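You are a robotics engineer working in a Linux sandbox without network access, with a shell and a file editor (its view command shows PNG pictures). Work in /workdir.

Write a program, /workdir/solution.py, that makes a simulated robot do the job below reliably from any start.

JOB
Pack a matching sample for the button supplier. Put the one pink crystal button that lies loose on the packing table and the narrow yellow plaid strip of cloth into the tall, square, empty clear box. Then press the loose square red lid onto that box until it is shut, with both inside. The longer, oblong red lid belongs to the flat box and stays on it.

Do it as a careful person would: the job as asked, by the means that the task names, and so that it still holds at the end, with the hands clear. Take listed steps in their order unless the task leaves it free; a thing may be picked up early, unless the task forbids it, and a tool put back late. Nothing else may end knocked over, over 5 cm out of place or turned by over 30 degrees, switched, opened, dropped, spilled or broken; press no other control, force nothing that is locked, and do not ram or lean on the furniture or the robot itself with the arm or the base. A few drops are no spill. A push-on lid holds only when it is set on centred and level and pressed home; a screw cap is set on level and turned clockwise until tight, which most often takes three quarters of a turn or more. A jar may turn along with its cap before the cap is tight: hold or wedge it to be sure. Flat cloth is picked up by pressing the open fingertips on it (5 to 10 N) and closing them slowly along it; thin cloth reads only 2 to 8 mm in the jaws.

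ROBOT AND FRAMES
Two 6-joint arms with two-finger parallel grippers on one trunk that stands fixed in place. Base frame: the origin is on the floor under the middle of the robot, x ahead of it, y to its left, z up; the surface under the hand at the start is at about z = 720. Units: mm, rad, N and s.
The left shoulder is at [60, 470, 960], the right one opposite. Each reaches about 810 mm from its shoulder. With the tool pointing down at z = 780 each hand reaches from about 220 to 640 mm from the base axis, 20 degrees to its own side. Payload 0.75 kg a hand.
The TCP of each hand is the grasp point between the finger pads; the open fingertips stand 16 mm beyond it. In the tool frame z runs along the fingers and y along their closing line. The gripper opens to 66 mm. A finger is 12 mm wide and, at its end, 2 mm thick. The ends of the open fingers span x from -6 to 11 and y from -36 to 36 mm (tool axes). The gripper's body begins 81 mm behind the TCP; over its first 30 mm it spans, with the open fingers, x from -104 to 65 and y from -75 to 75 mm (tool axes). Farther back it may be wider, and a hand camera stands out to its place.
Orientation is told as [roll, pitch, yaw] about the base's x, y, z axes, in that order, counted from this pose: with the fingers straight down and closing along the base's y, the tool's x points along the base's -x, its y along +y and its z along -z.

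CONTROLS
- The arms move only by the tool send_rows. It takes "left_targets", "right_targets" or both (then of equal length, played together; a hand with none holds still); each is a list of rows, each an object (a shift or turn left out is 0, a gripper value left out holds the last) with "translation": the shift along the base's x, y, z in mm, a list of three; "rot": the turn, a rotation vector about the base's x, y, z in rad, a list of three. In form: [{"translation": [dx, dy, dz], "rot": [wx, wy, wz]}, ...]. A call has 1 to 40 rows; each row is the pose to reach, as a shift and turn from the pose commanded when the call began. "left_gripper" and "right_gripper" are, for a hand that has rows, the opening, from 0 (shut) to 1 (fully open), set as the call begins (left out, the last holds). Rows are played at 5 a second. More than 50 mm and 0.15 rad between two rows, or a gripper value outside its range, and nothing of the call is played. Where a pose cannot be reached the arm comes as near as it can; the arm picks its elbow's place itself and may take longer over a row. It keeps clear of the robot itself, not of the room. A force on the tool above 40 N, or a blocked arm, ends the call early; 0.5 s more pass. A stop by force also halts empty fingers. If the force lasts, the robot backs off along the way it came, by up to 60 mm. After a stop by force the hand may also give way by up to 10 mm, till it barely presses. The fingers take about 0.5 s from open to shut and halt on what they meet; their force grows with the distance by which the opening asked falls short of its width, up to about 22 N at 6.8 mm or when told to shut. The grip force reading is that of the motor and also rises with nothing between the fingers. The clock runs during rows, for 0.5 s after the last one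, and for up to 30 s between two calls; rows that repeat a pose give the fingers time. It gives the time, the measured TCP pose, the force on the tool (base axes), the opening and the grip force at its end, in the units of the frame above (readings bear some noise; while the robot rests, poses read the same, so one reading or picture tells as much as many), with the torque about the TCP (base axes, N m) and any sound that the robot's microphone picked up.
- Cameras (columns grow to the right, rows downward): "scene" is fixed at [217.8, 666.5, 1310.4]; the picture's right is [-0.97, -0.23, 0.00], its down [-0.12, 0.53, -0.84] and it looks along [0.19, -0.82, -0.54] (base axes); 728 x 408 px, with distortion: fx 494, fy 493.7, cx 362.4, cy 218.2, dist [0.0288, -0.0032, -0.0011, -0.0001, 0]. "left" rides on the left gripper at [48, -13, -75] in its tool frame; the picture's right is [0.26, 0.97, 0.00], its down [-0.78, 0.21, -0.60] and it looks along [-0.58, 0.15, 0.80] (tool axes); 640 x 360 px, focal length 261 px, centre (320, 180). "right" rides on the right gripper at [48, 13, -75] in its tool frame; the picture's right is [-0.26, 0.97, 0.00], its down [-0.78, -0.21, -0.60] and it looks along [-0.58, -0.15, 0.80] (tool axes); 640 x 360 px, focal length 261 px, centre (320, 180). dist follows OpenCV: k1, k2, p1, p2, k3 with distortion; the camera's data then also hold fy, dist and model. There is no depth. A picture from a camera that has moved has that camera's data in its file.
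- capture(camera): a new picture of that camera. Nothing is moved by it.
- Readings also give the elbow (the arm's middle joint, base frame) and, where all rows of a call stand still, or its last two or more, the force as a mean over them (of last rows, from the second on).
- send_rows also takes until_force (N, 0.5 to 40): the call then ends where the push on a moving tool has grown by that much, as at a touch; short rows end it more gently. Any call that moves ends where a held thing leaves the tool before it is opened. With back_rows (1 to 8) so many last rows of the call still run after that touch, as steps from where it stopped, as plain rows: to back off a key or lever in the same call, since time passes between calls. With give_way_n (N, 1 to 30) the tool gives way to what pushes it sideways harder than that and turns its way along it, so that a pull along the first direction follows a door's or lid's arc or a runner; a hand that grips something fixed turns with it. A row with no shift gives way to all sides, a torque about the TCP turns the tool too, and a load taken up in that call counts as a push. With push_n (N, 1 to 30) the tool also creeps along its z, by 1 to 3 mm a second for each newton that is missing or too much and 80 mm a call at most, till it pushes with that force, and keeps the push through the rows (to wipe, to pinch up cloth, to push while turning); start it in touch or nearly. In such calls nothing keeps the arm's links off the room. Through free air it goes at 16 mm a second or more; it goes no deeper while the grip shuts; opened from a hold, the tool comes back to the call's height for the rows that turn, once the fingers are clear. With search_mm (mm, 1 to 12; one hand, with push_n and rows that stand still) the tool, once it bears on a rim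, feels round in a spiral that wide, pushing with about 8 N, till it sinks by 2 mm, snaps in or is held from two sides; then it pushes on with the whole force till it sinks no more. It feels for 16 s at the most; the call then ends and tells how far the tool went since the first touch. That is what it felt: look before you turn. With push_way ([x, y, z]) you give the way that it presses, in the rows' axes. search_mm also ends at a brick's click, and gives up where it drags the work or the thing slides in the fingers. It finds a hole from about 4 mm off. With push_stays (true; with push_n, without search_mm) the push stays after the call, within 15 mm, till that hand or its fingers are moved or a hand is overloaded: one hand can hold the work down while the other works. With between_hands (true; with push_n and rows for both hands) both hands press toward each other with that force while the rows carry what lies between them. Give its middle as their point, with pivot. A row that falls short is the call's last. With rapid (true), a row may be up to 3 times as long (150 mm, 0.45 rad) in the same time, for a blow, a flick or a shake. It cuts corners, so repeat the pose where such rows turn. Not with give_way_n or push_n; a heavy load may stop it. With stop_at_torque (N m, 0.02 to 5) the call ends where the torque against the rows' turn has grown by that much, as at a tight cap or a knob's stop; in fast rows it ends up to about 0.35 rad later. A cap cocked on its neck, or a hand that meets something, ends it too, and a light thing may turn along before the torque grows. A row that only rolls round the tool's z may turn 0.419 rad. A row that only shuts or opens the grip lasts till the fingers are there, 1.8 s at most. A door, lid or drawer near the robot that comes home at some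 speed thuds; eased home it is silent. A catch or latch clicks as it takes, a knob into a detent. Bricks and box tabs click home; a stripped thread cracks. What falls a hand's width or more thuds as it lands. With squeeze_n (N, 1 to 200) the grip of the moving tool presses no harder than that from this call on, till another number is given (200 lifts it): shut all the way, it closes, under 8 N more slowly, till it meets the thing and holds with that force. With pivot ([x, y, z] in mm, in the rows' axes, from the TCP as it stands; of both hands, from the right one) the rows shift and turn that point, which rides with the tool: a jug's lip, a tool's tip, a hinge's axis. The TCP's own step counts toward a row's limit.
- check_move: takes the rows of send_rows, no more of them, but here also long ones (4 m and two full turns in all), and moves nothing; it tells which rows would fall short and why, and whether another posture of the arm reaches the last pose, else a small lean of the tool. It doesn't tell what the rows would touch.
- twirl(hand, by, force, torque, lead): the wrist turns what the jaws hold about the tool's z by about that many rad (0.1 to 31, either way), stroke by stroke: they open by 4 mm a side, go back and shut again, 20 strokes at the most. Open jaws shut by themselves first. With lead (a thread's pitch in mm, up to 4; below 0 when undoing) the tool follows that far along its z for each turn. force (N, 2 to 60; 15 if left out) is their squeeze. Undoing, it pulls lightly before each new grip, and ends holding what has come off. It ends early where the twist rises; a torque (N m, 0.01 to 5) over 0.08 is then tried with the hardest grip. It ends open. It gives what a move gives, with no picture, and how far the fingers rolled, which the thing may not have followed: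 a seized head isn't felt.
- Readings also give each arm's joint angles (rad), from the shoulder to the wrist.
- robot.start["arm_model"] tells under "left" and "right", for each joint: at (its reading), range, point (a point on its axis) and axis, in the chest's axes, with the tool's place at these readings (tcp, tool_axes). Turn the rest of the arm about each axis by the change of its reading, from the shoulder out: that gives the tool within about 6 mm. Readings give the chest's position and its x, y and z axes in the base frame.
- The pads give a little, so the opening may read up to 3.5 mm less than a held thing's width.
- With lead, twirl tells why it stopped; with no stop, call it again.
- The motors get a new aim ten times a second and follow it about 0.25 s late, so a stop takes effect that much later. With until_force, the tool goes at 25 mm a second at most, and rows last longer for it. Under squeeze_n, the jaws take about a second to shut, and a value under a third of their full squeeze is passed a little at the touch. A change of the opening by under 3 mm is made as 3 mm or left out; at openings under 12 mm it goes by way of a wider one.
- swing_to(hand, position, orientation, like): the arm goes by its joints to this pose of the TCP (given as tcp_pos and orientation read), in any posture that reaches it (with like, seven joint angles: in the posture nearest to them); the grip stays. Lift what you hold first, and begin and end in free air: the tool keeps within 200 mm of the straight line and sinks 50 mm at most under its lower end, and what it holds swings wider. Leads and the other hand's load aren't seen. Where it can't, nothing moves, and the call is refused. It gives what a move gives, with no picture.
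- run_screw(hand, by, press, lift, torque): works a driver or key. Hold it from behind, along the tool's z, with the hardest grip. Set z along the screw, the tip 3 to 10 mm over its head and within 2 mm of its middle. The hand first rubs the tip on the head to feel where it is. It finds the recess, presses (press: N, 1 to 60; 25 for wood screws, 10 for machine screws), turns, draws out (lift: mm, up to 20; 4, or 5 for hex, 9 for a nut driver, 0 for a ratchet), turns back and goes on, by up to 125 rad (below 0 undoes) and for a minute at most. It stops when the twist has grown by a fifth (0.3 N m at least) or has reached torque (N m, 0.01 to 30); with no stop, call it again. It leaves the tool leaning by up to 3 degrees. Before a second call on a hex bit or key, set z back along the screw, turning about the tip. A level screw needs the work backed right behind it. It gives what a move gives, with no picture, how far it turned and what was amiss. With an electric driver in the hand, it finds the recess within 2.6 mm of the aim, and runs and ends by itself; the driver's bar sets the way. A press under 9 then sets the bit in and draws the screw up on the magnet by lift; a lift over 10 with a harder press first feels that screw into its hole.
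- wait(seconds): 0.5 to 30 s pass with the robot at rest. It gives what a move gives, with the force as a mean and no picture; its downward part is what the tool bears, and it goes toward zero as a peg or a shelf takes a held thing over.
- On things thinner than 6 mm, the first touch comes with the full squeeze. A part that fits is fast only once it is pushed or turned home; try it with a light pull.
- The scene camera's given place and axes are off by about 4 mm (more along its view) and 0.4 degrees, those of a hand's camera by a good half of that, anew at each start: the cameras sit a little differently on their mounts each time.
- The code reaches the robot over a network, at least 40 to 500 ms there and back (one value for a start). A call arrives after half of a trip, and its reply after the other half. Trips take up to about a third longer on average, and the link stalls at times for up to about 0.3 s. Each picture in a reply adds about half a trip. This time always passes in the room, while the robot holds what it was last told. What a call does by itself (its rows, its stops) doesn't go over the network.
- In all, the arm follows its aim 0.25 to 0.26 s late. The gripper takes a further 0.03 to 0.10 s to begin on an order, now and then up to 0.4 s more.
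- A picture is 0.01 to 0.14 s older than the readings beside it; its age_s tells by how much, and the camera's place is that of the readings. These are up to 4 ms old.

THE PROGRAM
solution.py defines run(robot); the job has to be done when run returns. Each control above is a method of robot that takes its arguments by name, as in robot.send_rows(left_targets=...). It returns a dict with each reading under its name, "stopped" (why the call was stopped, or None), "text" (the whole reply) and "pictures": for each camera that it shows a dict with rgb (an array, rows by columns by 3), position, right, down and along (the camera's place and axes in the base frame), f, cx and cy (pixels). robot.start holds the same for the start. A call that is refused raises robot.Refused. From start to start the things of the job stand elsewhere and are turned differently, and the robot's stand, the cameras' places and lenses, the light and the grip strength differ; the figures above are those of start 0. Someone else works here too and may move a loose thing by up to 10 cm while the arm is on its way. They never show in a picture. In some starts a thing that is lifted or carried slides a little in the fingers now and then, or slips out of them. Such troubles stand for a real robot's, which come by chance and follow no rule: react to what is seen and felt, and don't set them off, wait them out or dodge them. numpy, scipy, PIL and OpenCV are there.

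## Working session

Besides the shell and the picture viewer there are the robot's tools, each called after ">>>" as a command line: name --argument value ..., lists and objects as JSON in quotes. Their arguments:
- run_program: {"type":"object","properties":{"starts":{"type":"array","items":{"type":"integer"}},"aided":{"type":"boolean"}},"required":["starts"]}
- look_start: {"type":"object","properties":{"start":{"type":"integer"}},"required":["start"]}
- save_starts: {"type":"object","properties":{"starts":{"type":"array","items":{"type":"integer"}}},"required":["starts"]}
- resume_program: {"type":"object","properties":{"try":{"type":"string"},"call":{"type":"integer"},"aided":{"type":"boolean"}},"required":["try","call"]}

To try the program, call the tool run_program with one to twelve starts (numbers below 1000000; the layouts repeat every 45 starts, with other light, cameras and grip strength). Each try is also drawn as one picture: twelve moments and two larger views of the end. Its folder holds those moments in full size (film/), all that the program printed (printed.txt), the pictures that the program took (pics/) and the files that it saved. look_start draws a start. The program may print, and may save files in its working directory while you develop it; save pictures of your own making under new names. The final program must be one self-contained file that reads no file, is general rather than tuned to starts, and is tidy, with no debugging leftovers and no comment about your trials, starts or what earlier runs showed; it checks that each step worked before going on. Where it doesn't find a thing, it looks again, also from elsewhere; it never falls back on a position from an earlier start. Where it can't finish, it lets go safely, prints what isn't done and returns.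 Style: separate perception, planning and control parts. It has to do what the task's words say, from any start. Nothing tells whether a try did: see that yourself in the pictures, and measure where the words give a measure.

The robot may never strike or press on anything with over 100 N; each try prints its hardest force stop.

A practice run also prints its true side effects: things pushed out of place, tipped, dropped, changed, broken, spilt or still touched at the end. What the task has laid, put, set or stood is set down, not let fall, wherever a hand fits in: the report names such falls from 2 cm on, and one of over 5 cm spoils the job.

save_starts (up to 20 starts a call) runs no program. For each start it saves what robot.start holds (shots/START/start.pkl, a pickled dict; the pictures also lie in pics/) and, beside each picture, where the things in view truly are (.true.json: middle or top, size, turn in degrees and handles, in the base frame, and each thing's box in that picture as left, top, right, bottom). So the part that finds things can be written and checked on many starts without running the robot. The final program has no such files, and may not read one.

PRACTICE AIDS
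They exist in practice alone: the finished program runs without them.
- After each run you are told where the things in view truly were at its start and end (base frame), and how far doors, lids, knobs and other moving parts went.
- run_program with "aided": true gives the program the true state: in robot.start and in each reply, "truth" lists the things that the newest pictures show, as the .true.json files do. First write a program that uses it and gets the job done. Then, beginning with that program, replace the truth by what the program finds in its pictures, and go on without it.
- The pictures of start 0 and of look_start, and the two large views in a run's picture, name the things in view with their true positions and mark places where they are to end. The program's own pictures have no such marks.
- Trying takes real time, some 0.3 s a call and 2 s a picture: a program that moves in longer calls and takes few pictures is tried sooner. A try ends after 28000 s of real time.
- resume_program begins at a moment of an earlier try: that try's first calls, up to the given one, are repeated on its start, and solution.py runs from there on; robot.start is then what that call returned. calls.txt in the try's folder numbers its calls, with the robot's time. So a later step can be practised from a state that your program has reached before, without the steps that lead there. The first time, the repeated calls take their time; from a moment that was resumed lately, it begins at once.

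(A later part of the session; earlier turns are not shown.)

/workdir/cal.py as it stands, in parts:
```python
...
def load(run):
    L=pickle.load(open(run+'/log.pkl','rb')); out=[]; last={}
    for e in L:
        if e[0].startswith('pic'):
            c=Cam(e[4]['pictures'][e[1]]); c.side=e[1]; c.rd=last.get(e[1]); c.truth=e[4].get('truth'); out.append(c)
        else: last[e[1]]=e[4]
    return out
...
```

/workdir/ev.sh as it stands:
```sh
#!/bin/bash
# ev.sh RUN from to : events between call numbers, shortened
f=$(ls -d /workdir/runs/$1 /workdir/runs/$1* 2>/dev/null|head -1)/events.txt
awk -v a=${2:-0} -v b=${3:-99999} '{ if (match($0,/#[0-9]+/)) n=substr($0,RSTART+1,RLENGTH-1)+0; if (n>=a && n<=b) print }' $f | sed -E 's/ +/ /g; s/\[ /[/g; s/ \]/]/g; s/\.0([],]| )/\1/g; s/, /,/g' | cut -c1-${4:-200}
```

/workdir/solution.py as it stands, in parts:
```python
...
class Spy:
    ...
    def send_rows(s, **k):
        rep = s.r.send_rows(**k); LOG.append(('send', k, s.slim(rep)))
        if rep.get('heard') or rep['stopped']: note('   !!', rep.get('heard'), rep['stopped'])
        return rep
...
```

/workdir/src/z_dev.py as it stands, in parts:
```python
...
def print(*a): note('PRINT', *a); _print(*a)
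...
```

>>> run_program --starts '[41,39,38,29,43,6,16,30]' --aided true

```text
start 41: the program ran to its end; ended at 330 s after 165 calls; force stops 0; side effects: none; picture: runs/023_start41/film.png
truly, at the start (base frame, mm): crystal button middle [369.0, 242.0, 723.0], turned -136.0 degrees; tall lidded box middle [598.0, 68.0, 766.0], turned 101.0 degrees; plaid strip middle [476.0, 247.0, 721.0], its own corners [[433.0, 273.0, 721.0], [466.0, 204.0, 724.0], [501.0, 218.0, 721.0], [495.0, 254.0, 721.0]], 100% lying open; lid middle [447.0, -130.0, 791.0], turned -90.0 degrees; lid middle [490.0, -120.0, 779.0], turned 0.0 degrees; flat button box middle [490.0, -120.0, 750.0], turned 0.0 degrees; square tub middle [640.0, -280.0, 754.0], turned -90.0 degrees
truly, at the end (base frame, mm): tall lidded box middle [602.0, 64.0, 766.0], turned 101.0 degrees; lilac crystal button middle [525.0, 434.0, 728.0], turned 84.0 degrees; lilac crystal button middle [524.0, 449.0, 728.0], turned 55.0 degrees; lilac crystal button middle [534.0, 424.0, 729.0], turned 42.0 degrees; crystal button middle [523.0, 484.0, 727.0], turned -24.0 degrees; lilac crystal button middle [539.0, 437.0, 729.0], turned -66.0 degrees; lilac crystal button middle [538.0, 450.0, 730.0], turned 84.0 degrees; crystal button middle [524.0, 499.0, 727.0], turned -37.0 degrees; lilac crystal button middle [548.0, 426.0, 732.0], turned -13.0 degrees; narrow zip bag of seven lilac buttons middle [554.0, 438.0, 735.0], its own corners [[507.0, 461.0, 730.0], [510.0, 409.0, 729.0], [603.0, 414.0, 738.0], [599.0, 467.0, 739.0]], 100% lying open; lilac crystal button middle [551.0, 445.0, 732.0], turned -43.0 degrees; crystal button middle [541.0, 484.0, 727.0], turned 5.0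 degrees; lilac crystal button middle [522.0, 534.0, 728.0], turned -72.0 degrees; lilac crystal button middle [551.0, 480.0, 733.0], turned -53.0 degrees; crystal button middle [538.0, 501.0, 727.0], turned -80.0 degrees; narrow zip bag of eight lilac buttons middle [550.0, 492.0, 734.0], its own corners [[597.0, 468.0, 728.0], [594.0, 521.0, 729.0], [502.0, 516.0, 738.0], [505.0, 463.0, 737.0]], 100% lying open
Done: the box is packed and shut.

start 39: the program ran to its end; ended at 346 s after 191 calls; force stops 2, the hardest at 40 N; side effects: none; picture: runs/023_start39/film.png
truly, at the start (base frame, mm): crystal button middle [197.0, 226.0, 723.0], turned 113.0 degrees; tall lidded box middle [320.0, 100.0, 766.0], turned 150.0 degrees; plaid strip middle [426.0, 247.0, 721.0], its own corners [[383.0, 273.0, 721.0], [416.0, 204.0, 724.0], [451.0, 218.0, 721.0], [445.0, 254.0, 721.0]], 100% lying open; lid middle [397.0, -130.0, 791.0], turned -90.0 degrees; lid middle [440.0, -120.0, 779.0], turned 0.0 degrees; flat button box middle [440.0, -120.0, 750.0], turned 0.0 degrees; square tub middle [590.0, -280.0, 754.0], turned -90.0 degrees
truly, at the end (base frame, mm): tall lidded box middle [316.0, 92.0, 766.0], turned 148.0 degrees; lilac crystal button middle [475.0, 434.0, 728.0], turned 84.0 degrees; lilac crystal button middle [474.0, 449.0, 728.0], turned 55.0 degrees; lilac crystal button middle [484.0, 424.0, 729.0], turned 42.0 degrees; lilac crystal button middle [489.0, 437.0, 729.0], turned -66.0 degrees; lilac crystal button middle [488.0, 450.0, 730.0], turned 84.0 degrees; crystal button middle [473.0, 484.0, 727.0], turned -24.0 degrees; lilac crystal button middle [498.0, 426.0, 732.0], turned -13.0 degrees;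 narrow zip bag of seven lilac buttons middle [504.0, 438.0, 735.0], its own corners [[457.0, 461.0, 730.0], [460.0, 409.0, 729.0], [553.0, 414.0, 738.0], [549.0, 467.0, 739.0]], 100% lying open; crystal button middle [474.0, 499.0, 727.0], turned -37.0 degrees; lilac crystal button middle [501.0, 445.0, 732.0], turned -43.0 degrees; lilac crystal button middle [501.0, 480.0, 733.0], turned -53.0 degrees; crystal button middle [491.0, 484.0, 727.0], turned 5.0 degrees; lilac crystal button middle [507.0, 432.0, 727.0], turned -59.0 degrees; narrow zip bag of eight lilac buttons middle [500.0, 492.0, 734.0], its own corners [[547.0, 468.0, 728.0], [544.0, 521.0, 729.0], [452.0, 516.0, 738.0], [455.0, 463.0, 737.0]], 100% lying open; lilac crystal button middle [499.0, 494.0, 733.0], turned -33.0 degrees
Trying again: the left hand was stopped: stopped in row 1 (left hand): the force on the tool passed its limit at 40 N (the readings are from after the stop); the commanded pose is now the measured one.
Trying again: the left hand was stopped: stopped in row 1 (left hand): the force on the tool passed its limit at 40 N (the readings are from after the stop); the commanded pose is now the measured one.
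Done: the box is packed and shut.

start 38: the program ran to its end; ended at 287 s after 169 calls; force stops 0; side effects: none; picture: runs/023_start38/film.png
truly, at the start (base frame, mm): crystal button middle [362.0, 101.0, 723.0], turned 36.0 degrees; tall lidded box middle [365.0, -38.0, 766.0], turned -85.0 degrees; plaid strip middle [426.0, 197.0, 721.0], its own corners [[383.0, 223.0, 721.0], [416.0, 154.0, 724.0], [451.0, 168.0, 721.0], [445.0, 204.0, 721.0]], 100% lying open; lid middle [397.0, -180.0, 791.0], turned -90.0 degrees; lid middle [440.0, -170.0, 779.0], turned 0.0 degrees; flat button box middle [440.0, -170.0, 750.0], turned 0.0 degrees; lilac crystal button middle [552.0, 187.0, 723.0], turned -6.0 degrees; lilac crystal button middle [564.0, 162.0, 723.0], turned 26.0 degrees; lilac crystal button middle [566.0, 180.0, 723.0], turned 5.0 degrees; lilac crystal button middle [567.0, 197.0, 723.0], turned -76.0 degrees; lilac crystal button middle [578.0, 168.0, 723.0], turned 86.0 degrees; square tub middle [590.0, -330.0, 754.0], turned -90.0 degrees; small zip bag middle [584.0, 187.0, 724.0], its own corners [[532.0, 196.0, 725.0], [556.0, 142.0, 725.0], [637.0, 178.0, 722.0], [612.0, 232.0, 721.0]], 100% lying open; lilac crystal button middle [586.0, 187.0, 723.0], turned -86.0 degrees; lilac crystal button middle [581.0, 201.0, 723.0], turned -36.0 degrees; lilac crystal button middle [595.0, 175.0, 723.0], turned -28.0 degrees
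truly, at the end (base frame, mm): tall lidded box middle [369.0, -40.0, 766.0], turned -85.0 degrees; plaid strip middle [360.0, -39.0, 727.0], its own corners [[330.0, -10.0, 725.0], [330.0, -58.0, 728.0], [367.0, -68.0, 725.0], [383.0, -40.0, 733.0]], 100% lying open; lilac crystal button middle [474.0, 399.0, 728.0], turned 55.0 degrees; lilac crystal button middle [475.0, 384.0, 728.0], turned 84.0 degrees; crystal button middle [473.0, 434.0, 727.0], turned -24.0 degrees; crystal button middle [474.0, 449.0, 727.0], turned -37.0 degrees; lilac crystal button middle [484.0, 374.0, 729.0], turned 42.0 degrees; lilac crystal button middle [488.0, 400.0, 730.0], turned 84.0 degrees; lilac crystal button middle [489.0, 387.0, 729.0], turned -66.0 degrees; lilac crystal button middle [472.0, 484.0, 728.0], turned -72.0 degrees; lilac crystal button middle [498.0, 376.0, 732.0], turned -13.0 degrees; narrow zip bag of seven lilac buttons middle [504.0, 388.0, 735.0], its own corners [[457.0, 411.0, 730.0], [460.0, 359.0, 729.0], [553.0, 364.0, 738.0], [549.0, 417.0, 739.0]], 100% lying open; crystal button middle [491.0, 434.0, 727.0], turned 5.0 degrees; lilac crystal button middle [501.0, 430.0, 733.0], turned -53.0 degrees; narrow zip bag of eight lilac buttons middle [500.0, 442.0, 734.0], its own corners [[547.0, 418.0, 728.0], [544.0, 471.0, 729.0], [452.0, 466.0, 738.0], [455.0, 413.0, 737.0]], 100% lying open; lilac crystal button middle [501.0, 395.0, 732.0], turned -43.0 degrees
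Done: the box is packed and shut.

start 29: the program ran to its end; ended at 263 s after 170 calls; force stops 0; side effects: none; picture: runs/023_start29/film.png
truly, at the start (base frame, mm): crystal button middle [386.0, 187.0, 723.0], turned 135.0 degrees; tall lidded box middle [325.0, 71.0, 766.0], turned 67.0 degrees; plaid strip middle [426.0, 247.0, 721.0], its own corners [[383.0, 273.0, 721.0], [416.0, 204.0, 724.0], [451.0, 218.0, 721.0], [445.0, 254.0, 721.0]], 100% lying open; lid middle [397.0, -130.0, 791.0], turned -90.0 degrees; lid middle [440.0, -120.0, 779.0], turned 0.0 degrees; flat button box middle [440.0, -120.0, 750.0], turned 0.0 degrees; lilac crystal button middle [553.0, 237.0, 723.0], turned -6.0 degrees; lilac crystal button middle [564.0, 211.0, 723.0], turned 26.0 degrees; lilac crystal button middle [566.0, 230.0, 723.0], turned 4.0 degrees; lilac crystal button middle [567.0, 246.0, 723.0], turned -76.0 degrees; lilac crystal button middle [578.0, 218.0, 723.0], turned 86.0 degrees; small zip bag middle [584.0, 237.0, 724.0], its own corners [[532.0, 246.0, 725.0], [556.0, 192.0, 725.0], [637.0, 227.0, 722.0], [612.0, 282.0, 721.0]], 100% lying open; lilac crystal button middle [581.0, 251.0, 723.0], turned -36.0 degrees; lilac crystal button middle [586.0, 237.0, 723.0], turned -86.0 degrees; lilac crystal button middle [595.0, 225.0, 723.0], turned -28.0 degrees; lilac crystal button middle [498.0, 426.0, 732.0], turned -13.0 degrees
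truly, at the end (base frame, mm): lilac crystal button middle [475.0, 434.0, 728.0], turned 84.0 degrees; lilac crystal button middle [474.0, 449.0, 728.0], turned 55.0 degrees; lilac crystal button middle [484.0, 424.0, 729.0], turned 42.0 degrees; lilac crystal button middle [489.0, 437.0, 729.0], turned -66.0 degrees; lilac crystal button middle [488.0, 450.0, 730.0], turned 84.0 degrees; crystal button middle [473.0, 484.0, 727.0], turned -24.0 degrees; lilac crystal button middle [498.0, 426.0, 732.0], turned -13.0 degrees; narrow zip bag of seven lilac buttons middle [504.0, 438.0, 735.0], its own corners [[457.0, 461.0, 730.0], [460.0, 409.0, 729.0], [553.0, 414.0, 738.0], [549.0, 467.0, 739.0]], 100% lying open; lilac crystal button middle [501.0, 445.0, 732.0], turned -43.0 degrees; lilac crystal button middle [501.0, 480.0, 733.0], turned -53.0 degrees; crystal button middle [491.0, 484.0, 727.0], turned 5.0 degrees; lilac crystal button middle [507.0, 432.0, 727.0], turned -59.0 degrees; narrow zip bag of eight lilac buttons middle [500.0, 492.0, 734.0], its own corners [[547.0, 468.0, 728.0], [544.0, 521.0, 729.0], [452.0, 516.0, 738.0], [455.0, 463.0, 737.0]], 100% lying open; lilac crystal button middle [499.0, 494.0, 733.0], turned -33.0 degrees; narrow zip bag of lilac buttons and one blue middle [508.0, 438.0, 727.0], its own corners [[556.0, 414.0, 729.0], [553.0, 467.0, 729.0], [460.0, 462.0, 726.0], [463.0, 409.0, 725.0]], 100% lying open; oblong tub middle [502.0, 492.0, 745.0], turned -87.0 degrees
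Done: the box is packed and shut.

start 43: the program ran to its end; ended at 297 s after 196 calls; force stops 1, the hardest at 40 N; side effects: none; picture: runs/023_start43/film.png
truly, at the start (base frame, mm): crystal button middle [284.0, 166.0, 723.0], turned -10.0 degrees; tall lidded box middle [546.0, 66.0, 766.0], turned -8.0 degrees; plaid strip middle [476.0, 247.0, 721.0], its own corners [[433.0, 273.0, 721.0], [466.0, 204.0, 724.0], [501.0, 218.0, 721.0], [495.0, 254.0, 721.0]], 100% lying open; lid middle [447.0, -130.0, 791.0], turned -90.0 degrees; lid middle [490.0, -120.0, 779.0], turned 0.0 degrees; flat button box middle [490.0, -120.0, 750.0], turned 0.0 degrees; lilac crystal button middle [603.0, 237.0, 723.0], turned -6.0 degrees; lilac crystal button middle [614.0, 211.0, 723.0], turned 26.0 degrees; lilac crystal button middle [616.0, 230.0, 723.0], turned 4.0 degrees; lilac crystal button middle [617.0, 246.0, 723.0], turned -76.0 degrees; lilac crystal button middle [628.0, 218.0, 723.0], turned 86.0 degrees; small zip bag middle [634.0, 237.0, 724.0], its own corners [[582.0, 246.0, 725.0], [606.0, 192.0, 725.0], [687.0, 227.0, 722.0], [662.0, 282.0, 721.0]], 100% lying open; lilac crystal button middle [631.0, 251.0, 723.0], turned -36.0 degrees; lilac crystal button middle [636.0, 237.0, 723.0], turned -86.0 degrees; square tub middle [640.0, -280.0, 754.0], turned -90.0 degrees; lilac crystal button middle [645.0, 225.0, 723.0], turned -28.0 degrees
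truly, at the end (base frame, mm): tall lidded box middle [542.0, 58.0, 766.0], turned -8.0 degrees; plaid strip middle [536.0, 58.0, 727.0], its own corners [[504.0, 91.0, 725.0], [509.0, 30.0, 728.0], [548.0, 28.0, 725.0], [557.0, 58.0, 734.0]], 100% lying open; lilac crystal button middle [525.0, 434.0, 728.0], turned 84.0 degrees; lilac crystal button middle [524.0, 449.0, 728.0], turned 55.0 degrees; lilac crystal button middle [534.0, 424.0, 729.0], turned 42.0 degrees; crystal button middle [523.0, 484.0, 727.0], turned -24.0 degrees; lilac crystal button middle [539.0, 437.0, 729.0], turned -66.0 degrees; lilac crystal button middle [538.0, 450.0, 730.0], turned 84.0 degrees; lilac crystal button middle [548.0, 426.0, 732.0], turned -13.0 degrees; crystal button middle [524.0, 499.0, 727.0], turned -37.0 degrees; narrow zip bag of seven lilac buttons middle [554.0, 438.0, 735.0], its own corners [[507.0, 461.0, 730.0], [510.0, 409.0, 729.0], [603.0, 414.0, 738.0], [599.0, 467.0, 739.0]], 100% lying open; lilac crystal button middle [551.0, 445.0, 732.0], turned -43.0 degrees; lilac crystal button middle [551.0, 480.0, 733.0], turned -53.0 degrees; lilac crystal button middle [522.0, 534.0, 728.0], turned -72.0 degrees; narrow zip bag of eight lilac buttons middle [550.0, 492.0, 734.0], its own corners [[597.0, 468.0, 728.0], [594.0, 521.0, 729.0], [502.0, 516.0, 738.0], [505.0, 463.0, 737.0]], 100% lying open; lilac crystal button middle [549.0, 494.0, 733.0], turned -33.0 degrees
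Trying again: the left hand was stopped: stopped in row 1 (left hand): the force on the tool passed its limit at 40 N (the readings are from after the stop); the commanded pose is now the measured one.
Trying again: the right hand was stopped: stopped in row 20 (right hand): the held thing left the tool; the commanded pose is now the measured one.
Done: the box is packed and shut.

start 6: the program ran to its end; ended at 329 s after 184 calls; force stops 0; side effects: none; picture: runs/023_start6/film.png
truly, at the start (base frame, mm): crystal button middle [389.0, 148.0, 723.0], turned -116.0 degrees; tall lidded box middle [527.0, -24.0, 766.0], turned -157.0 degrees; plaid strip middle [426.0, 197.0, 721.0], its own corners [[383.0, 223.0, 721.0], [416.0, 154.0, 724.0], [451.0, 168.0, 721.0], [445.0, 204.0, 721.0]], 100% lying open; lid middle [397.0, -180.0, 791.0], turned -90.0 degrees; lid middle [440.0, -170.0, 779.0], turned 0.0 degrees; flat button box middle [440.0, -170.0, 750.0], turned 0.0 degrees; lilac crystal button middle [553.0, 187.0, 723.0], turned -6.0 degrees; lilac crystal button middle [564.0, 161.0, 723.0], turned 26.0 degrees; lilac crystal button middle [566.0, 180.0, 723.0], turned 4.0 degrees; lilac crystal button middle [567.0, 196.0, 723.0], turned -76.0 degrees; lilac crystal button middle [578.0, 168.0, 723.0], turned 86.0 degrees; small zip bag middle [584.0, 187.0, 724.0], its own corners [[532.0, 196.0, 725.0], [556.0, 142.0, 725.0], [637.0, 177.0, 722.0], [612.0, 232.0, 721.0]], 100% lying open; lilac crystal button middle [581.0, 201.0, 723.0], turned -36.0 degrees; lilac crystal button middle [586.0, 187.0, 723.0], turned -86.0 degrees; lilac crystal button middle [595.0, 175.0, 723.0], turned -28.0 degrees; lilac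 crystal button middle [484.0, 374.0, 729.0], turned 42.0 degrees
truly, at the end (base frame, mm): tall lidded box middle [522.0, -18.0, 766.0], turned -157.0 degrees; plaid strip middle [510.0, -23.0, 727.0], its own corners [[476.0, -5.0, 725.0], [480.0, -38.0, 728.0], [517.0, -49.0, 725.0], [535.0, -21.0, 731.0]], 100% lying open; lilac crystal button middle [474.0, 399.0, 728.0], turned 55.0 degrees; lilac crystal button middle [475.0, 384.0, 728.0], turned 84.0 degrees; crystal button middle [473.0, 434.0, 727.0], turned -24.0 degrees; crystal button middle [474.0, 449.0, 727.0], turned -37.0 degrees; lilac crystal button middle [484.0, 374.0, 729.0], turned 42.0 degrees; lilac crystal button middle [488.0, 400.0, 730.0], turned 84.0 degrees; lilac crystal button middle [489.0, 387.0, 729.0], turned -66.0 degrees; lilac crystal button middle [472.0, 484.0, 728.0], turned -72.0 degrees; lilac crystal button middle [498.0, 376.0, 732.0], turned -13.0 degrees; narrow zip bag of seven lilac buttons middle [504.0, 388.0, 735.0], its own corners [[457.0, 411.0, 730.0], [460.0, 359.0, 729.0], [553.0, 364.0, 738.0], [549.0, 417.0, 739.0]], 100% lying open; crystal button middle [491.0, 434.0, 727.0], turned 5.0 degrees; lilac crystal button middle [501.0, 430.0, 733.0], turned -53.0 degrees; lilac crystal button middle [501.0, 395.0, 732.0], turned -43.0 degrees; narrow zip bag of eight lilac buttons middle [500.0, 442.0, 734.0], its own corners [[547.0, 418.0, 728.0], [544.0, 471.0, 729.0], [452.0, 466.0, 738.0], [455.0, 413.0, 737.0]], 100% lying open
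Trying again: the lid is not in the fingers.
Done: the box is packed and shut.

start 16: the program ran to its end; ended at 336 s after 217 calls; force stops 0; side effects: lidded tub was pushed out of place; picture: runs/023_start16/film.png
truly, at the start (base frame, mm): crystal button middle [351.0, 173.0, 723.0], turned -168.0 degrees; tall lidded box middle [346.0, 56.0, 766.0], turned -146.0 degrees; plaid strip middle [426.0, 247.0, 721.0], its own corners [[383.0, 273.0, 721.0], [416.0, 204.0, 724.0], [451.0, 218.0, 721.0], [445.0, 254.0, 721.0]], 100% lying open; lid middle [397.0, -130.0, 791.0], turned -90.0 degrees; lid middle [440.0, -120.0, 779.0], turned 0.0 degrees; flat button box middle [440.0, -120.0, 750.0], turned 0.0 degrees; square tub middle [590.0, -280.0, 754.0], turned -90.0 degrees; lilac crystal button middle [552.0, 237.0, 723.0], turned -6.0 degrees; lilac crystal button middle [564.0, 212.0, 723.0], turned 26.0 degrees; lilac crystal button middle [566.0, 230.0, 723.0], turned 5.0 degrees; lilac crystal button middle [567.0, 247.0, 723.0], turned -76.0 degrees; lilac crystal button middle [578.0, 218.0, 723.0], turned 86.0 degrees; small zip bag middle [584.0, 237.0, 724.0], its own corners [[532.0, 246.0, 725.0], [556.0, 192.0, 725.0], [637.0, 228.0, 722.0], [612.0, 282.0, 721.0]], 100% lying open; lilac crystal button middle [586.0, 237.0, 723.0], turned -86.0 degrees; lilac crystal button middle [581.0, 251.0, 723.0], turned -36.0 degrees; lilac crystal button middle [595.0, 225.0, 723.0], turned -28.0 degrees
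truly, at the end (base frame, mm): tall lidded box middle [415.0, 58.0, 766.0], turned -143.0 degrees; plaid strip middle [403.0, 57.0, 728.0], its own corners [[376.0, 79.0, 725.0], [368.0, 52.0, 727.0], [401.0, 32.0, 725.0], [426.0, 54.0, 733.0]], 100% lying open; lilac crystal button middle [475.0, 434.0, 728.0], turned 84.0 degrees; lilac crystal button middle [484.0, 424.0, 729.0], turned 42.0 degrees; lilac crystal button middle [489.0, 437.0, 729.0], turned -66.0 degrees; lilac crystal button middle [498.0, 426.0, 732.0], turned -13.0 degrees; narrow zip bag of seven lilac buttons middle [504.0, 438.0, 735.0], its own corners [[457.0, 461.0, 730.0], [460.0, 409.0, 729.0], [553.0, 414.0, 738.0], [549.0, 467.0, 739.0]], 100% lying open; lilac crystal button middle [501.0, 445.0, 732.0], turned -43.0 degrees; lilac crystal button middle [507.0, 432.0, 727.0], turned -59.0 degrees; narrow zip bag of eight lilac buttons middle [500.0, 492.0, 734.0], its own corners [[547.0, 468.0, 728.0], [544.0, 521.0, 729.0], [452.0, 516.0, 738.0], [455.0, 463.0, 737.0]], 100% lying open; narrow zip bag of lilac buttons and one blue middle [508.0, 438.0, 727.0], its own corners [[556.0, 414.0, 729.0], [553.0, 467.0, 729.0], [460.0, 462.0, 726.0], [463.0, 409.0, 725.0]], 100% lying open; oblong tub middle [502.0, 493.0, 745.0], turned -87.0 degrees; lilac crystal button middle [521.0, 429.0, 727.0], turned 77.0 degrees; lilac crystal button middle [537.0, 426.0, 727.0], turned -25.0 degrees; lilac crystal button middle [538.0, 442.0, 727.0], turned -63.0 degrees; narrow zip bag of lilac buttons and one teal middle [502.0, 548.0, 734.0], its own corners [[455.0, 571.0, 729.0], [458.0, 519.0, 730.0], [550.0, 524.0, 737.0], [547.0, 577.0, 737.0]], 100% lying open
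Trying again: the button is not in the fingers.
Trying again: the right hand was stopped: stopped in row 16 (right hand): the held thing left the tool; the commanded pose is now the measured one.
Not done: the lid is not shut; the lid cannot be grasped where it lies; the box is not back in its place.

start 30: the program ran to its end; ended at 158 s after 74 calls; force stops 0; side effects: none; picture: runs/023_start30/film.png
truly, at the start (base frame, mm): crystal button middle [209.0, 87.0, 723.0], turned -146.0 degrees; tall lidded box middle [496.0, 101.0, 766.0], turned 61.0 degrees; plaid strip middle [426.0, 247.0, 721.0], its own corners [[383.0, 273.0, 721.0], [416.0, 204.0, 724.0], [451.0, 218.0, 721.0], [445.0, 254.0, 721.0]], 100% lying open; lid middle [397.0, -130.0, 791.0], turned -90.0 degrees; lid middle [440.0, -120.0, 779.0], turned 0.0 degrees; flat button box middle [440.0, -120.0, 750.0], turned 0.0 degrees; lilac crystal button middle [552.0, 237.0, 723.0], turned -6.0 degrees; lilac crystal button middle [564.0, 212.0, 723.0], turned 26.0 degrees; lilac crystal button middle [566.0, 230.0, 723.0], turned 5.0 degrees; square tub middle [590.0, -280.0, 754.0], turned -90.0 degrees; lilac crystal button middle [578.0, 218.0, 723.0], turned 86.0 degrees; lilac crystal button middle [567.0, 247.0, 723.0], turned -76.0 degrees; small zip bag middle [584.0, 237.0, 724.0], its own corners [[532.0, 246.0, 725.0], [556.0, 192.0, 725.0], [637.0, 228.0, 722.0], [612.0, 282.0, 721.0]], 100% lying open; lilac crystal button middle [586.0, 237.0, 723.0], turned -86.0 degrees; lilac crystal button middle [581.0, 251.0, 723.0], turned -36.0 degrees; lilac crystal button middle [595.0, 225.0, 723.0], turned -28.0 degrees
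truly, at the end (base frame, mm): crystal button middle [209.0, 87.0, 723.0], turned -146.0 degrees; tall lidded box middle [496.0, 102.0, 766.0], turned 62.0 degrees; plaid strip middle [426.0, 247.0, 721.0], its own corners [[383.0, 273.0, 721.0], [416.0, 204.0, 724.0], [451.0, 218.0, 721.0], [445.0, 254.0, 721.0]], 100% lying open; lid middle [397.0, -130.0, 791.0], turned -90.0 degrees; oblong tub middle [502.0, 493.0, 745.0], turned -87.0 degrees; lid middle [440.0, -120.0, 779.0], turned 0.0 degrees; narrow zip bag middle [581.0, 375.0, 722.0], its own corners [[541.0, 405.0, 721.0], [537.0, 351.0, 722.0], [617.0, 345.0, 723.0], [621.0, 400.0, 721.0]], 100% lying open; flat button box middle [440.0, -120.0, 750.0], turned 0.0 degrees; square tub middle [590.0, -280.0, 754.0], turned -90.0 degrees; lilac crystal button middle [552.0, 237.0, 723.0], turned -6.0 degrees; lilac crystal button middle [567.0, 247.0, 723.0], turned -76.0 degrees; lilac crystal button middle [566.0, 230.0, 723.0], turned 5.0 degrees; lilac crystal button middle [581.0, 251.0, 723.0], turned -36.0 degrees
Trying again: the button cannot be grasped where it lies.
Not done: the button is not in the box; the strip is not in the box; the lid is not shut; the button is out of reach.
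```

```bash
cd /workdir
./ev.sh 023_start39 40 66 170 | grep -v " see" | head -42; ./ev.sh 023_start43 0 999 170 | grep -v " see" | grep -B9 -A1 "!! " | head -50
```

```text
 sight button left [197. 226. 722.6] [197,226,723]
== pick #40 t=70.5 button
== position_box #40 t=70.5 {'left': 560.0}
 mv #41 l [208.8 226. 764.3] miss [-5.1 4.3 -7.5] op 32 F [3.6,-2,6.1] str 322 
 mv #43 l [199.8 228.4 744.4] miss [1. -0. -0.3] op 32 F [1.8,-3.3,4.7] str 315 
 mv #44 l [195.5 228.4 731.1] miss [0.3 -0.2 0.7] op 32 F [3.7,-1.5,7.4] str 312 
 mv #45 l [192.4 228.4 727.5] miss [-0.1 0.1 0.] op 32 F [2.3,-1.9,6.3] str 311 touch
 mv #46 l [192.4 228.4 724.5] miss [-1.2 1.4 -0.2] op 32 F [0.7,-0.4,7.3] str 311 touch
 mv #47 l [192.4 228.4 721.5] miss [-0.1 -0.5 2.8] op 31.6 F [-6.6,12.8,18.8] str 311 touch
 !! None stopped in row 1 (left hand): the force on the tool passed its limit at 40 N (the readings are from after the stop); the commanded pose is now the measured one
PRINT Trying again: the left hand was stopped: stopped in row 1 (left hand): the force on the tool passed its limit at 40 N (the readings are from after the stop); the co
== recover #48 t=84.9
 grip l 24 -> 24.1
 mv #50 l [204.3 229.3 761.8] miss [-1.6 -1. -1.5] op 24.1 F [-2.8,1.2,-10.6] str 317 
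 mv #51 l [202.7 228.4 855.] miss [-0.4 -2.4 -0.3] op 24.1 F [-0.6,-1.5,-10.6] str 333 
== pack #51 t=90.7 button
 mv #52 l [155.9 271.9 908.6] miss [-4.3 2.2 1.9] op 66 F [7.3,-11.7,-1.1] str 279 
 sight button left [197. 227. 722.6] [197,227,723]
== pick #53 t=95.7 button
== position_box #53 t=95.7 {'left': 560.0}
 mv #54 l [208.8 227. 764.3] miss [-5.7 4.8 -12.8] op 32 F [3.9,-2.1,6.2] str 322 
 mv #56 l [198.8 229.7 744.4] miss [2.6 -2.4 2.5] op 32 F [7.3,-10.2,-8.6] str 313 
 mv #57 l [194.5 229.7 731.1] miss [-1.8 3.6 -1.] op 32 F [1.1,-0.2,5.7] str 311 
 mv #58 l [191.4 229.7 727.5] miss [0.8 -0.2 -0.2] op 32 F [3,-2.8,6.2] str 309 touch
 mv #59 l [191.4 229.7 724.5] miss [-0.1 0.9 -0.1] op 32 F [2.1,-0.8,6.1] str 309 touch
 mv #60 l [191.4 229.7 721.5] miss [0. 0.7 2.6] op 31.6 F [-4.9,9.5,20.3] str 310 touch
 !! None stopped in row 1 (left hand): the force on the tool passed its limit at 40 N (the readings are from after the stop); the commanded pose is now the measured one
PRINT Trying again: the left hand was stopped: stopped in row 1 (left hand): the force on the tool passed its limit at 40 N (the readings are from after the stop); the co
== recover #61 t=110.4
 grip l 24 -> 22.4
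 mv #63 l [204.3 228.9 762.4] miss [-2.1 1.2 -1.8] op 22.4 F [-2.2,2.2,-12.4] str 316 
 mv #64 l [202.1 230.2 855.] miss [-2.4 -1.6 0.1] op 22.4 F [-1,-0.4,-11.2] str 332 
== pack #64 t=117 button
 mv #65 l [156. 272.9 908.2] miss [-5.9 2.6 2.3] op 66 F [6.5,-10,1] str 278 
 sight button left [197. 228. 722.6] [197,228,723]
== pick #66 t=122.1 button
== position_box #66 t=122.1 {'left': 560.0}
 grip l 28 -> 27.7
 mv #52 l [338.3 63. 842.4] miss [1. 0.6 3.4] op 27.7 F [10,-14.9,-5.6] str 460 
 mv #53 l [300.9 46.1 954.9] miss [-2.4 5.5 1.6] op 65.8 F [-7.2,13,-3.7] str 536 
 mv #55 l [284.5 166.7 765.] miss [0.4 1.5 3.] op 31.7 F [1.8,-2.3,5.3] str 383 
 mv #57 l [284.2 167.2 744.] miss [-1.2 -0.8 -0.4] op 31.7 F [-6.5,8.7,5.3] str 382 
 mv #58 l [284.2 167.2 730.] miss [0.1 0.2 -0.1] op 31.7 F [-6.3,7.3,6] str 382 
 mv #59 l [284.2 167.2 726.] miss [0.1 0.1 0.] op 31.7 F [-6.5,7.3,7] str 383 touch
 mv #60 l [284.2 167.2 723.] miss [0.2 0.1 -1.] op 31.7 F [-6.9,9.5,7] str 383 touch
 mv #61 l [284.2 167.2 720.] miss [0.4 -0.2 0.8] op 31.7 F [-10.3,12.2,11.4] str 383 touch
 !! None stopped in row 1 (left hand): the force on the tool passed its limit at 40 N (the readings are from after the stop); the commanded pose is now the measured one
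PRINT Trying again: the left hand was stopped: stopped in row 1 (left hand): the force on the tool passed its limit at 40 N (the readings are from after the stop); the co
--
 mv #133 r [501.1 -130.2 808.2] miss [0.7 1.2 0.3] op 33 F [-20,-15.4,1.5] str 542 touch
 mv #134 r [501.1 -130.2 805.2] miss [-0.7 0.1 -1.2] op 33 F [3.7,4.1,4.9] str 542 touch
 mv #135 r [501.1 -130.2 802.2] miss [0.3 -0.5 0.5] op 33 F [-1.5,-0.4,4.9] str 541 touch
 mv #136 r [501.1 -130.2 799.2] miss [0.7 -0.2 3.6] op 33.1 F [0.7,1.1,9.5] str 541 touch
 grip r 0 -> 11.0
 mv #138 r [501.1 -131.7 817.6] miss [-0.2 0.4 -4.3] op 11 F [-0.9,-1.2,-9.4] str 542 
 mv #139 r [501.1 -130.2 870.] miss [1.6 1.3 -1.6] op 11 F [-0.5,-0.9,-9.5] str 552 
== set_lid_on #139 t=203.9
 mv #140 l [280.7 241.1 946.1] miss [1. -2.5 -7.6] op 65.8 F [0.3,1.1,5.4] str 270 
 !! None stopped in row 20 (right hand): the held thing left the tool; the commanded pose is now the measured one
PRINT Trying again: the right hand was stopped: stopped in row 20 (right hand): the held thing left the tool; the commanded pose is now the measured one.
--
 mv #157 r [329. -35.4 841.9] miss [2.5 -2. -4.5] op 11 F [-1.1,-0.4,-9] str 523 
 mv #158 r [325. -35. 870.] miss [-2. 2. 0.7] op 11 F [-0.7,-0.9,-9.4] str 528 
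== set_lid_on #158 t=235.4
 mv #159 l [280.5 241.1 946.] miss [0.4 -3.3 -4.6] op 65.8 F [1,1.8,7.3] str 269 
 mv #161 r [330.2 -55.8 850.5] miss [1.6 1.6 1.4] op 11 F [11.2,17.4,-3.6] str 470 
 mv #164 r [330.1 -54.4 835.8] miss [-0.1 -2.6 3.4] op 11 F [2.2,3.4,6.2] str 467 
 mv #165 r [330.1 -54.4 825.8] miss [0.8 0.4 -0.9] op 11 F [-7.4,-14.8,2.3] str 465 
 mv #166 r [356. -34.9 816.8] miss [-0.9 1.8 1.2] op 11 F [-13.9,-18.8,2.8] str 532 touch
 grip r 22 -> 21.8
 !! snap None
 mv #168 r [354. -32.1 862.8] miss [-0.5 0.9 -4.3] op 22.1 F [0.3,0.5,-9.4] str 543 
```

```bash
cd /workdir; python3 - <<'EOF'
import pickle,numpy as np
np.set_printoptions(suppress=True,precision=1,linewidth=200)
for d,idx in (('023_start39',(47,48,60,61)),('023_start43',(61,62))):
    L=pickle.load(open(f'runs/{d}/log.pkl','rb'))
    for i in idx:
        r=L[i][2]; print(d,i,r['left_tcp_pos'],r['left_orientation'],r['left_force'],r['left_moment'],r['left_opening'],r['left_finger_force'],np.degrees(r['left_joint angles']),[x['centre'] for x in r['truth'] if x['name']=='crystal button'])
import glob
print()
for d in sorted(glob.glob('runs/02[23]*')):
    L=pickle.load(open(d+'/log.pkl','rb'))
    for i,(k,kw,r) in enumerate(L):
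        if k=='send' and kw.get('left_gripper') is not None and kw['left_gripper']<0.35 and L[i-1][2]['left_tcp_pos'][2]<745 and L[i-1][2]['left_opening']>28 :
            p=L[i-1][2]; print(d[5:],i,'op',p['left_opening'],r['left_opening'],'F',p['left_force'],r['left_force'],r.get('left_mean force'),'dz',np.array(r['left_tcp_pos'])-p['left_tcp_pos'],'STOP' if r['stopped'] else '')
EOF
```

```text
023_start39 47 [192.3, 228.8, 737.6] [-0.033, -0.314, -3.133] [-6.6, 12.8, 18.8] [-0.16, -0.43, 0.13] 31.6 0.0 [  51.9   27.     0.   128.3   20.8   39.2 -145.8] [[197.0, 226.0, 723.0]]
023_start39 48 [192.3, 228.8, 737.6] [-0.031, -0.318, -3.131] [2.2, -1.9, -0.8] [-0.01, -0.07, 0.09] 12.2 33.3 [  51.7   27.1    0.   128.4   21.1   39.2 -146.1] [[197.0, 227.0, 723.0]]
023_start39 60 [192.0, 229.7, 737.4] [-0.033, -0.311, -3.131] [-4.9, 9.5, 20.3] [0.11, -0.13, 0.03] 31.6 0.0 [  51.8   26.9    0.   128.7   20.7   38.9 -145.7] [[197.0, 227.0, 723.0]]
023_start39 61 [192.5, 228.5, 737.5] [-0.026, -0.312, -3.129] [2.4, -4.5, -1.0] [0.05, 0.04, -0.07] 22.1 0.1 [  51.8   26.9    0.   128.6   21.3   38.8 -146.2] [[197.0, 228.0, 723.0]]
023_start43 61 [288.1, 165.1, 737.9] [-0.007, 0.024, -1.004] [-10.3, 12.2, 11.4] [-0.17, 0.03, -0.04] 31.7 0.4 [ 53.1  32.4   0.  112.    0.4  37.1  -4.8] [[284.0, 166.0, 723.0]]
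023_start43 62 [285.7, 162.7, 737.4] [-0.01, 0.026, -1.002] [-1.2, 1.2, -0.2] [-0.26, -0.22, -0.09] 4.0 23.9 [ 53.5  32.5   0.  111.8   0.8  37.2  -4.6] [[280.0, 164.0, 734.0]]

022_start0 61 op 31.8 12.2 F [-0.3, -0.9, 11.5] [-4.3, 6.5, 10.8] [-3.23, 5.45, 11.43] dz [1.1 1.2 0. ] 
022_start0 90 op 30.4 20.6 F [-9.1, 4.5, 12.8] [-7.9, 4.6, 12.8] [-10.83, 5.81, 12.64] dz [ 0.8  0.3 -0.1] 
022_start1 49 op 32.9 12.4 F [-8.2, 16.1, 16.5] [-2.2, 7.9, 15.5] [-4.6, 11.34, 16.39] dz [ 0.6 -0.8  0.2] 
022_start1 76 op 30.2 22.3 F [-3.2, 1.4, 13.2] [-8.9, 2.8, 11.1] [-7.09, 2.99, 11.85] dz [ 0.1 -0.5 -0.1] 
022_start11 64 op 31.7 12.5 F [-2.7, 4.9, 8.8] [-0.8, 0.2, 8.2] [-0.8, 0.69, 7.84] dz [ 0.4 -1.9 -0.6] 
022_start11 94 op 29.6 22.8 F [-13.2, 8.9, 13.7] [-5.1, 3.1, 10.3] [-6.66, 4.06, 11.81] dz [ 1.7 -1.2 -0.1] 
022_start37 61 op 32.0 12.4 F [-11.7, 6.8, 9.2] [-15.9, 8.4, 8.1] [-14.81, 8.45, 7.9] dz [ 0.8 -0.3  0.2] 
022_start37 88 op 30.1 20.3 F [-4.8, 4.9, 13.3] [-11.0, 6.6, 13.8] [-9.6, 5.96, 12.89] dz [ 0.2 -0.2  0. ] 
023_start16 48 op 32.4 4.7 F [-7.9, 9.6, 16.4] [-15.0, 8.6, 16.1] [-14.12, 8.9, 16.65] dz [-6.3 -5.  -0.7] 
023_start16 76 op 32.0 12.5 F [0.7, 1.4, 9.8] [-3.3, 8.3, 10.3] [-2.61, 7.1, 9.27] dz [2.7 1.9 0. ] 
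023_start16 104 op 30.4 20.7 F [-11.4, 6.2, 14.1] [-7.7, 5.3, 13.6] [-8.84, 5.97, 13.44] dz [ 0.8 -0.5  0.1] 
023_start29 49 op 32.6 12.5 F [-7.8, 8.6, 12.1] [-8.0, 6.8, 12.0] [-9.04, 8.12, 13.19] dz [-0.6 -0.6  0. ] 
023_start29 77 op 30.2 20.4 F [-8.8, 5.3, 14.1] [-12.5, 7.2, 11.8] [-11.13, 6.6, 12.69] dz [ 1.  -0.5  0. ] 
023_start38 65 op 31.4 12.2 F [-5.8, 9.2, 11.8] [-2.7, 5.9, 10.0] [-3.47, 6.38, 9.57] dz [ 2.2 -0.8 -0.3] 
023_start38 95 op 30.4 21.6 F [-11.3, 7.3, 14.6] [-8.4, 5.2, 12.9] [-9.63, 6.16, 12.94] dz [ 1.6 -1.2 -0.1] 
023_start39 48 op 31.6 12.2 F [-6.6, 12.8, 18.8] [2.2, -1.9, -0.8] [-5.82, 12.02, 19.5] dz [0. 0. 0.] STOP
023_start39 61 op 31.6 22.1 F [-4.9, 9.5, 20.3] [2.4, -4.5, -1.0] [-4.74, 9.71, 20.86] dz [ 0.5 -1.2  0.1] STOP
023_start39 74 op 31.6 11.9 F [-3.0, 7.9, 17.4] [-4.6, 8.8, 18.6] [-5.02, 8.59, 17.84] dz [ 0.2 -0.4  0. ] 
023_start39 100 op 30.3 20.4 F [-2.8, 1.7, 13.9] [-7.4, 3.9, 10.4] [-6.16, 3.64, 11.91] dz [ 0.2 -0.1  0.1] 
023_start41 62 op 31.6 12.5 F [-0.1, -0.5, 8.2] [2.2, -2.5, 8.6] [1.82, -2.11, 7.93] dz [ 0.4 -0.9 -0.3] 
023_start41 91 op 30.0 20.7 F [-10.2, 4.2, 14.0] [-17.1, 8.0, 12.6] [-10.67, 4.65, 14.02] dz [ 1.1  0.2 -0.2] 
023_start43 62 op 31.7 4.0 F [-10.3, 12.2, 11.4] [-1.2, 1.2, -0.2] [-11.09, 11.2, 12.49] dz [-2.4 -2.4 -0.5] STOP
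023_start43 76 op 31.8 12.2 F [-6.4, 8.5, 15.7] [-7.6, 3.6, 15.4] [-7.36, 4.3, 15.86] dz [-3.7 -4.   0. ] 
023_start43 105 op 30.2 20.6 F [-11.6, 6.1, 14.4] [-10.6, 5.4, 13.6] [-10.52, 5.69, 13.84] dz [0.4 0.2 0. ] 
023_start6 64 op 31.7 12.7 F [-0.3, 0.8, 11.9] [3.0, -2.1, 12.9] [2.21, -1.29, 12.89] dz [ 1.   0.3 -0.1] 
023_start6 91 op 29.9 20.3 F [-9.1, 5.7, 14.5] [-12.9, 10.0, 13.7] [-11.73, 8.82, 13.38] dz [ 1.  -0.5 -0.1] 
```

```bash
cd /workdir; python3 - <<'EOF'
import pickle,numpy as np,glob
np.set_printoptions(suppress=True,precision=1,linewidth=200)
for d in sorted(glob.glob('runs/02[23]*')):
    L=pickle.load(open(d+'/log.pkl','rb'))
    for i,(k,kw,r) in enumerate(L):
        if k=='send' and 'right_targets' in kw and 8<L[i-1][2]['right_opening']<14 and len(kw['right_targets'])>9 and L[i-1][2]['right_tcp_pos'][2]>860:
            p=L[i-1][2]; lid=lambda r:[(x['centre'],x['yaw'],x['tilt']) for x in r['truth'] if x['name']=='lid' and x['size'][0]<150]
            print(d[5:],i,len(kw['right_targets']),'rows',p['right_tcp_pos'],r['right_tcp_pos'],'grip',p['right_finger_force'],p['right_opening'],r['right_opening'],lid(p),lid(r),(r['stopped'] or '')[:20])
EOF
./ev.sh 023_start6 0 999 170 | grep -v " see" | grep -B12 -A3 "not in the fingers"
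```

```text
== close_box #109 t=195.7
== pick_lid #109 t=195.7
 mv #110 l [290. 400. 1000.] miss [1.4 -1.7 11.9] op 65.8 F [12.9,-5.2,2.6] str 355 
 mv #111 r [338.3 -209.1 982.4] miss [1.6 -4.8 -5.3] op 65.5 F [-9.4,-10.1,-4.2] str 455 
== position_box #112 t=201.1 {'right': 565.0}
 mv #113 r [338.6 -209. 982.2] miss [-0.6 1.4 0.3] op 65.5 F [-9.5,-9.6,-6.2] str 455 
 mv #115 r [390.8 -126.2 846.8] miss [-1.5 2.1 -4.2] op 32.5 F [-2,-2.3,6.1] str 472 
 mv #117 r [393.6 -125.5 821.9] miss [-1. 0.9 0.2] op 32.5 F [1.1,1.7,6.5] str 470 
 mv #118 r [395.4 -125.1 806.] miss [0.1 -2.3 -0.2] op 32.5 F [-6.5,-6.5,2.9] str 469 
 mv #119 r [396.4 -124.9 803.1] miss [0.3 2.1 1.3] op 32.5 F [-10.8,-10.4,4] str 469 touch
 mv #120 r [396.4 -124.9 800.1] miss [0.3 3.3 2.5] op 32.5 F [1.7,2.5,6] str 469 touch
 grip r 0 -> 0.0
PRINT Trying again: the lid is not in the fingers.
== recover #121 t=213.7
 grip r 26 -> 26.0
 grip r 26 -> 26.0Traceback (most recent call last):
  File "<stdin>", line 6, in <module>
KeyError: 'right_opening'
```

```bash
cd /workdir; python3 - <<'EOF'
import pickle,numpy as np,glob
np.set_printoptions(suppress=True,precision=1,linewidth=200)
for d in sorted(glob.glob('runs/02[23]*')):
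    L=pickle.load(open(d+'/log.pkl','rb')); p=L[0][2]
    for i,(k,kw,r) in enumerate(L):
        if k!='send': continue
        if 'right_targets' in kw and 8<p['right_opening']<14 and len(kw['right_targets'])>9 and p['right_tcp_pos'][2]>860:
            lid=lambda r:[(x['centre'],x['yaw'],x['tilt']) for x in r['truth'] if x['name']=='lid' and x['size'][0]<150]
            print(d[5:],i,len(kw['right_targets']),'rows',p['right_tcp_pos'],r['right_tcp_pos'],'grip',p['right_finger_force'],p['right_opening'],r['right_opening'],*lid(p),*lid(r),(r['stopped'] or '')[:20])
        p=r
EOF
```

```text
022_start0 128 22 rows [451.4, -80.6, 890.3] [278.8, -27.8, 871.5] grip 22.1 10.8 10.8 ([450.0, -130.0, 869.0], -90.0, 8) ([310.0, 25.0, 855.0], 53.0, 11) 
022_start1 129 23 rows [451.6, -65.0, 890.7] [301.2, -34.8, 893.2] grip 32.7 10.8 0.0 ([399.0, -78.0, 864.0], -91.0, 5) ([342.0, 37.0, 815.0], -174.0, 14) stopped in row 16 (r
022_start1 148 11 rows [285.4, 46.6, 892.3] [261.1, -17.5, 876.9] grip 33.4 10.8 10.8 ([347.0, 36.0, 871.0], -174.0, 1) ([305.0, 16.0, 864.0], -130.0, 13) 
022_start11 146 22 rows [499.3, -184.2, 888.2] [328.5, -62.8, 867.2] grip 32.9 10.8 10.8 ([445.0, -180.0, 862.0], -90.0, 5) ([339.0, 6.0, 856.0], 164.0, 13) 
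022_start37 125 23 rows [450.8, -69.2, 889.3] [310.7, -39.5, 869.9] grip 32.7 10.9 10.8 ([446.0, -130.0, 866.0], -90.0, 7) ([350.0, 0.0, 857.0], 60.0, 10) 
023_start16 141 20 rows [402.3, -83.4, 886.9] [295.2, -36.7, 887.5] grip 22.0 10.9 0.0 ([399.0, -132.0, 866.0], -90.0, 7) ([490.0, -31.0, 764.0], 85.0, 143) stopped in row 16 (r
023_start29 130 23 rows [403.4, -75.2, 886.9] [273.0, -28.7, 869.2] grip 32.8 10.8 10.8 ([399.0, -131.0, 866.0], -90.0, 8) ([301.0, 21.0, 855.0], 65.0, 10) 
023_start38 131 18 rows [450.1, -177.8, 889.5] [320.8, -72.1, 866.6] grip 23.1 11.0 11.0 ([396.0, -179.0, 862.0], -90.0, 7) ([313.0, -8.0, 854.0], -178.0, 13) 
023_start39 152 22 rows [451.1, -123.2, 884.6] [274.0, -33.4, 868.4] grip 32.7 10.9 10.9 ([399.0, -127.0, 858.0], -91.0, 6) ([301.0, 18.0, 858.0], 148.0, 11) 
023_start41 129 29 rows [451.3, -74.5, 890.3] [349.2, -61.9, 869.1] grip 20.9 10.9 10.9 ([448.0, -131.0, 868.0], -90.0, 8) ([344.0, -4.0, 855.0], 101.0, 9) 
023_start43 142 20 rows [501.7, -122.8, 885.6] [323.3, -60.4, 871.9] grip 23.9 11.0 0.0 ([449.0, -128.0, 859.0], -90.0, 6) ([324.0, 20.0, 818.0], -179.0, 10) stopped in row 20 (r
023_start6 143 32 rows [399.6, -123.8, 890.4] [362.8, -67.3, 866.2] grip 22.5 10.9 10.9 ([394.0, -180.0, 867.0], -90.0, 7) ([352.0, -10.0, 850.0], 114.0, 9) 
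```

```bash
cd /workdir; python3 - <<'EOF'
import pickle,numpy as np
np.set_printoptions(suppress=True,precision=2,linewidth=200)
L=pickle.load(open('runs/023_start16/log.pkl','rb')); rows=L[141][1]['right_targets']
for r in rows: print(np.array(r['translation']),np.array(r['rot']))
open('solution.py','w').write('''
import numpy as np
from scipy.spatial.transform import Rotation as R
ROWS=%r
def run(robot):
    last=dict(translation=[0,0,0],rot=[0,0,0])
    for r in ROWS:
        rep=robot.send_rows(right_targets=[dict(translation=list(np.array(r['translation'])-last['translation']),rot=list((R.from_rotvec(r['rot'])*R.from_rotvec(last['rot']).inv()).as_rotvec()))]); last=r
        print(rep['right_tcp_pos'],rep['right_opening'],[(x['centre'],x['yaw'],x['tilt']) for x in rep['truth'] if x['name']=='lid' and x['size'][0]<150],rep['stopped'])
        if rep['stopped']: break
'''%rows)
EOF
```

```text
[-8.74  3.56 -2.1 ] [-0.    0.    0.13]
[-15.78   6.49  -2.33] [-0.01  0.    0.26]
[-22.82   9.43  -2.55] [-0.01  0.    0.39]
[-29.87  12.37  -2.78] [-0.01  0.    0.52]
[-36.93  15.31  -3.  ] [-0.02  0.    0.65]
[-43.99  18.25  -3.23] [-0.02 -0.    0.78]
[-51.05  21.2   -3.45] [-0.02 -0.01  0.91]
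[-58.12  24.15  -3.68] [-0.03 -0.01  1.04]
[-65.2  27.1  -3.9] [-0.03 -0.02  1.17]
[-72.28  30.05  -4.13] [-0.03 -0.03  1.3 ]
[-79.37  33.01  -4.35] [-0.04 -0.04  1.42]
[-86.46  35.96  -4.58] [-0.04 -0.05  1.55]
[-93.56  38.92  -4.8 ] [-0.04 -0.07  1.68]
[-100.67   41.87   -5.03] [-0.05 -0.08  1.81]
[-107.79   44.83   -5.25] [-0.06 -0.1   1.93]
[-114.91   47.78   -5.48] [-0.06 -0.12  2.06]
[-122.04   50.73   -5.7 ] [-0.07 -0.14  2.19]
[-123.72   47.54  -35.74] [-0.07 -0.09  2.19]
[-123.8    47.47  -46.08] [-0.07 -0.09  2.19]
[-123.8    47.47  -46.08] [-0.07 -0.09  2.19]
```

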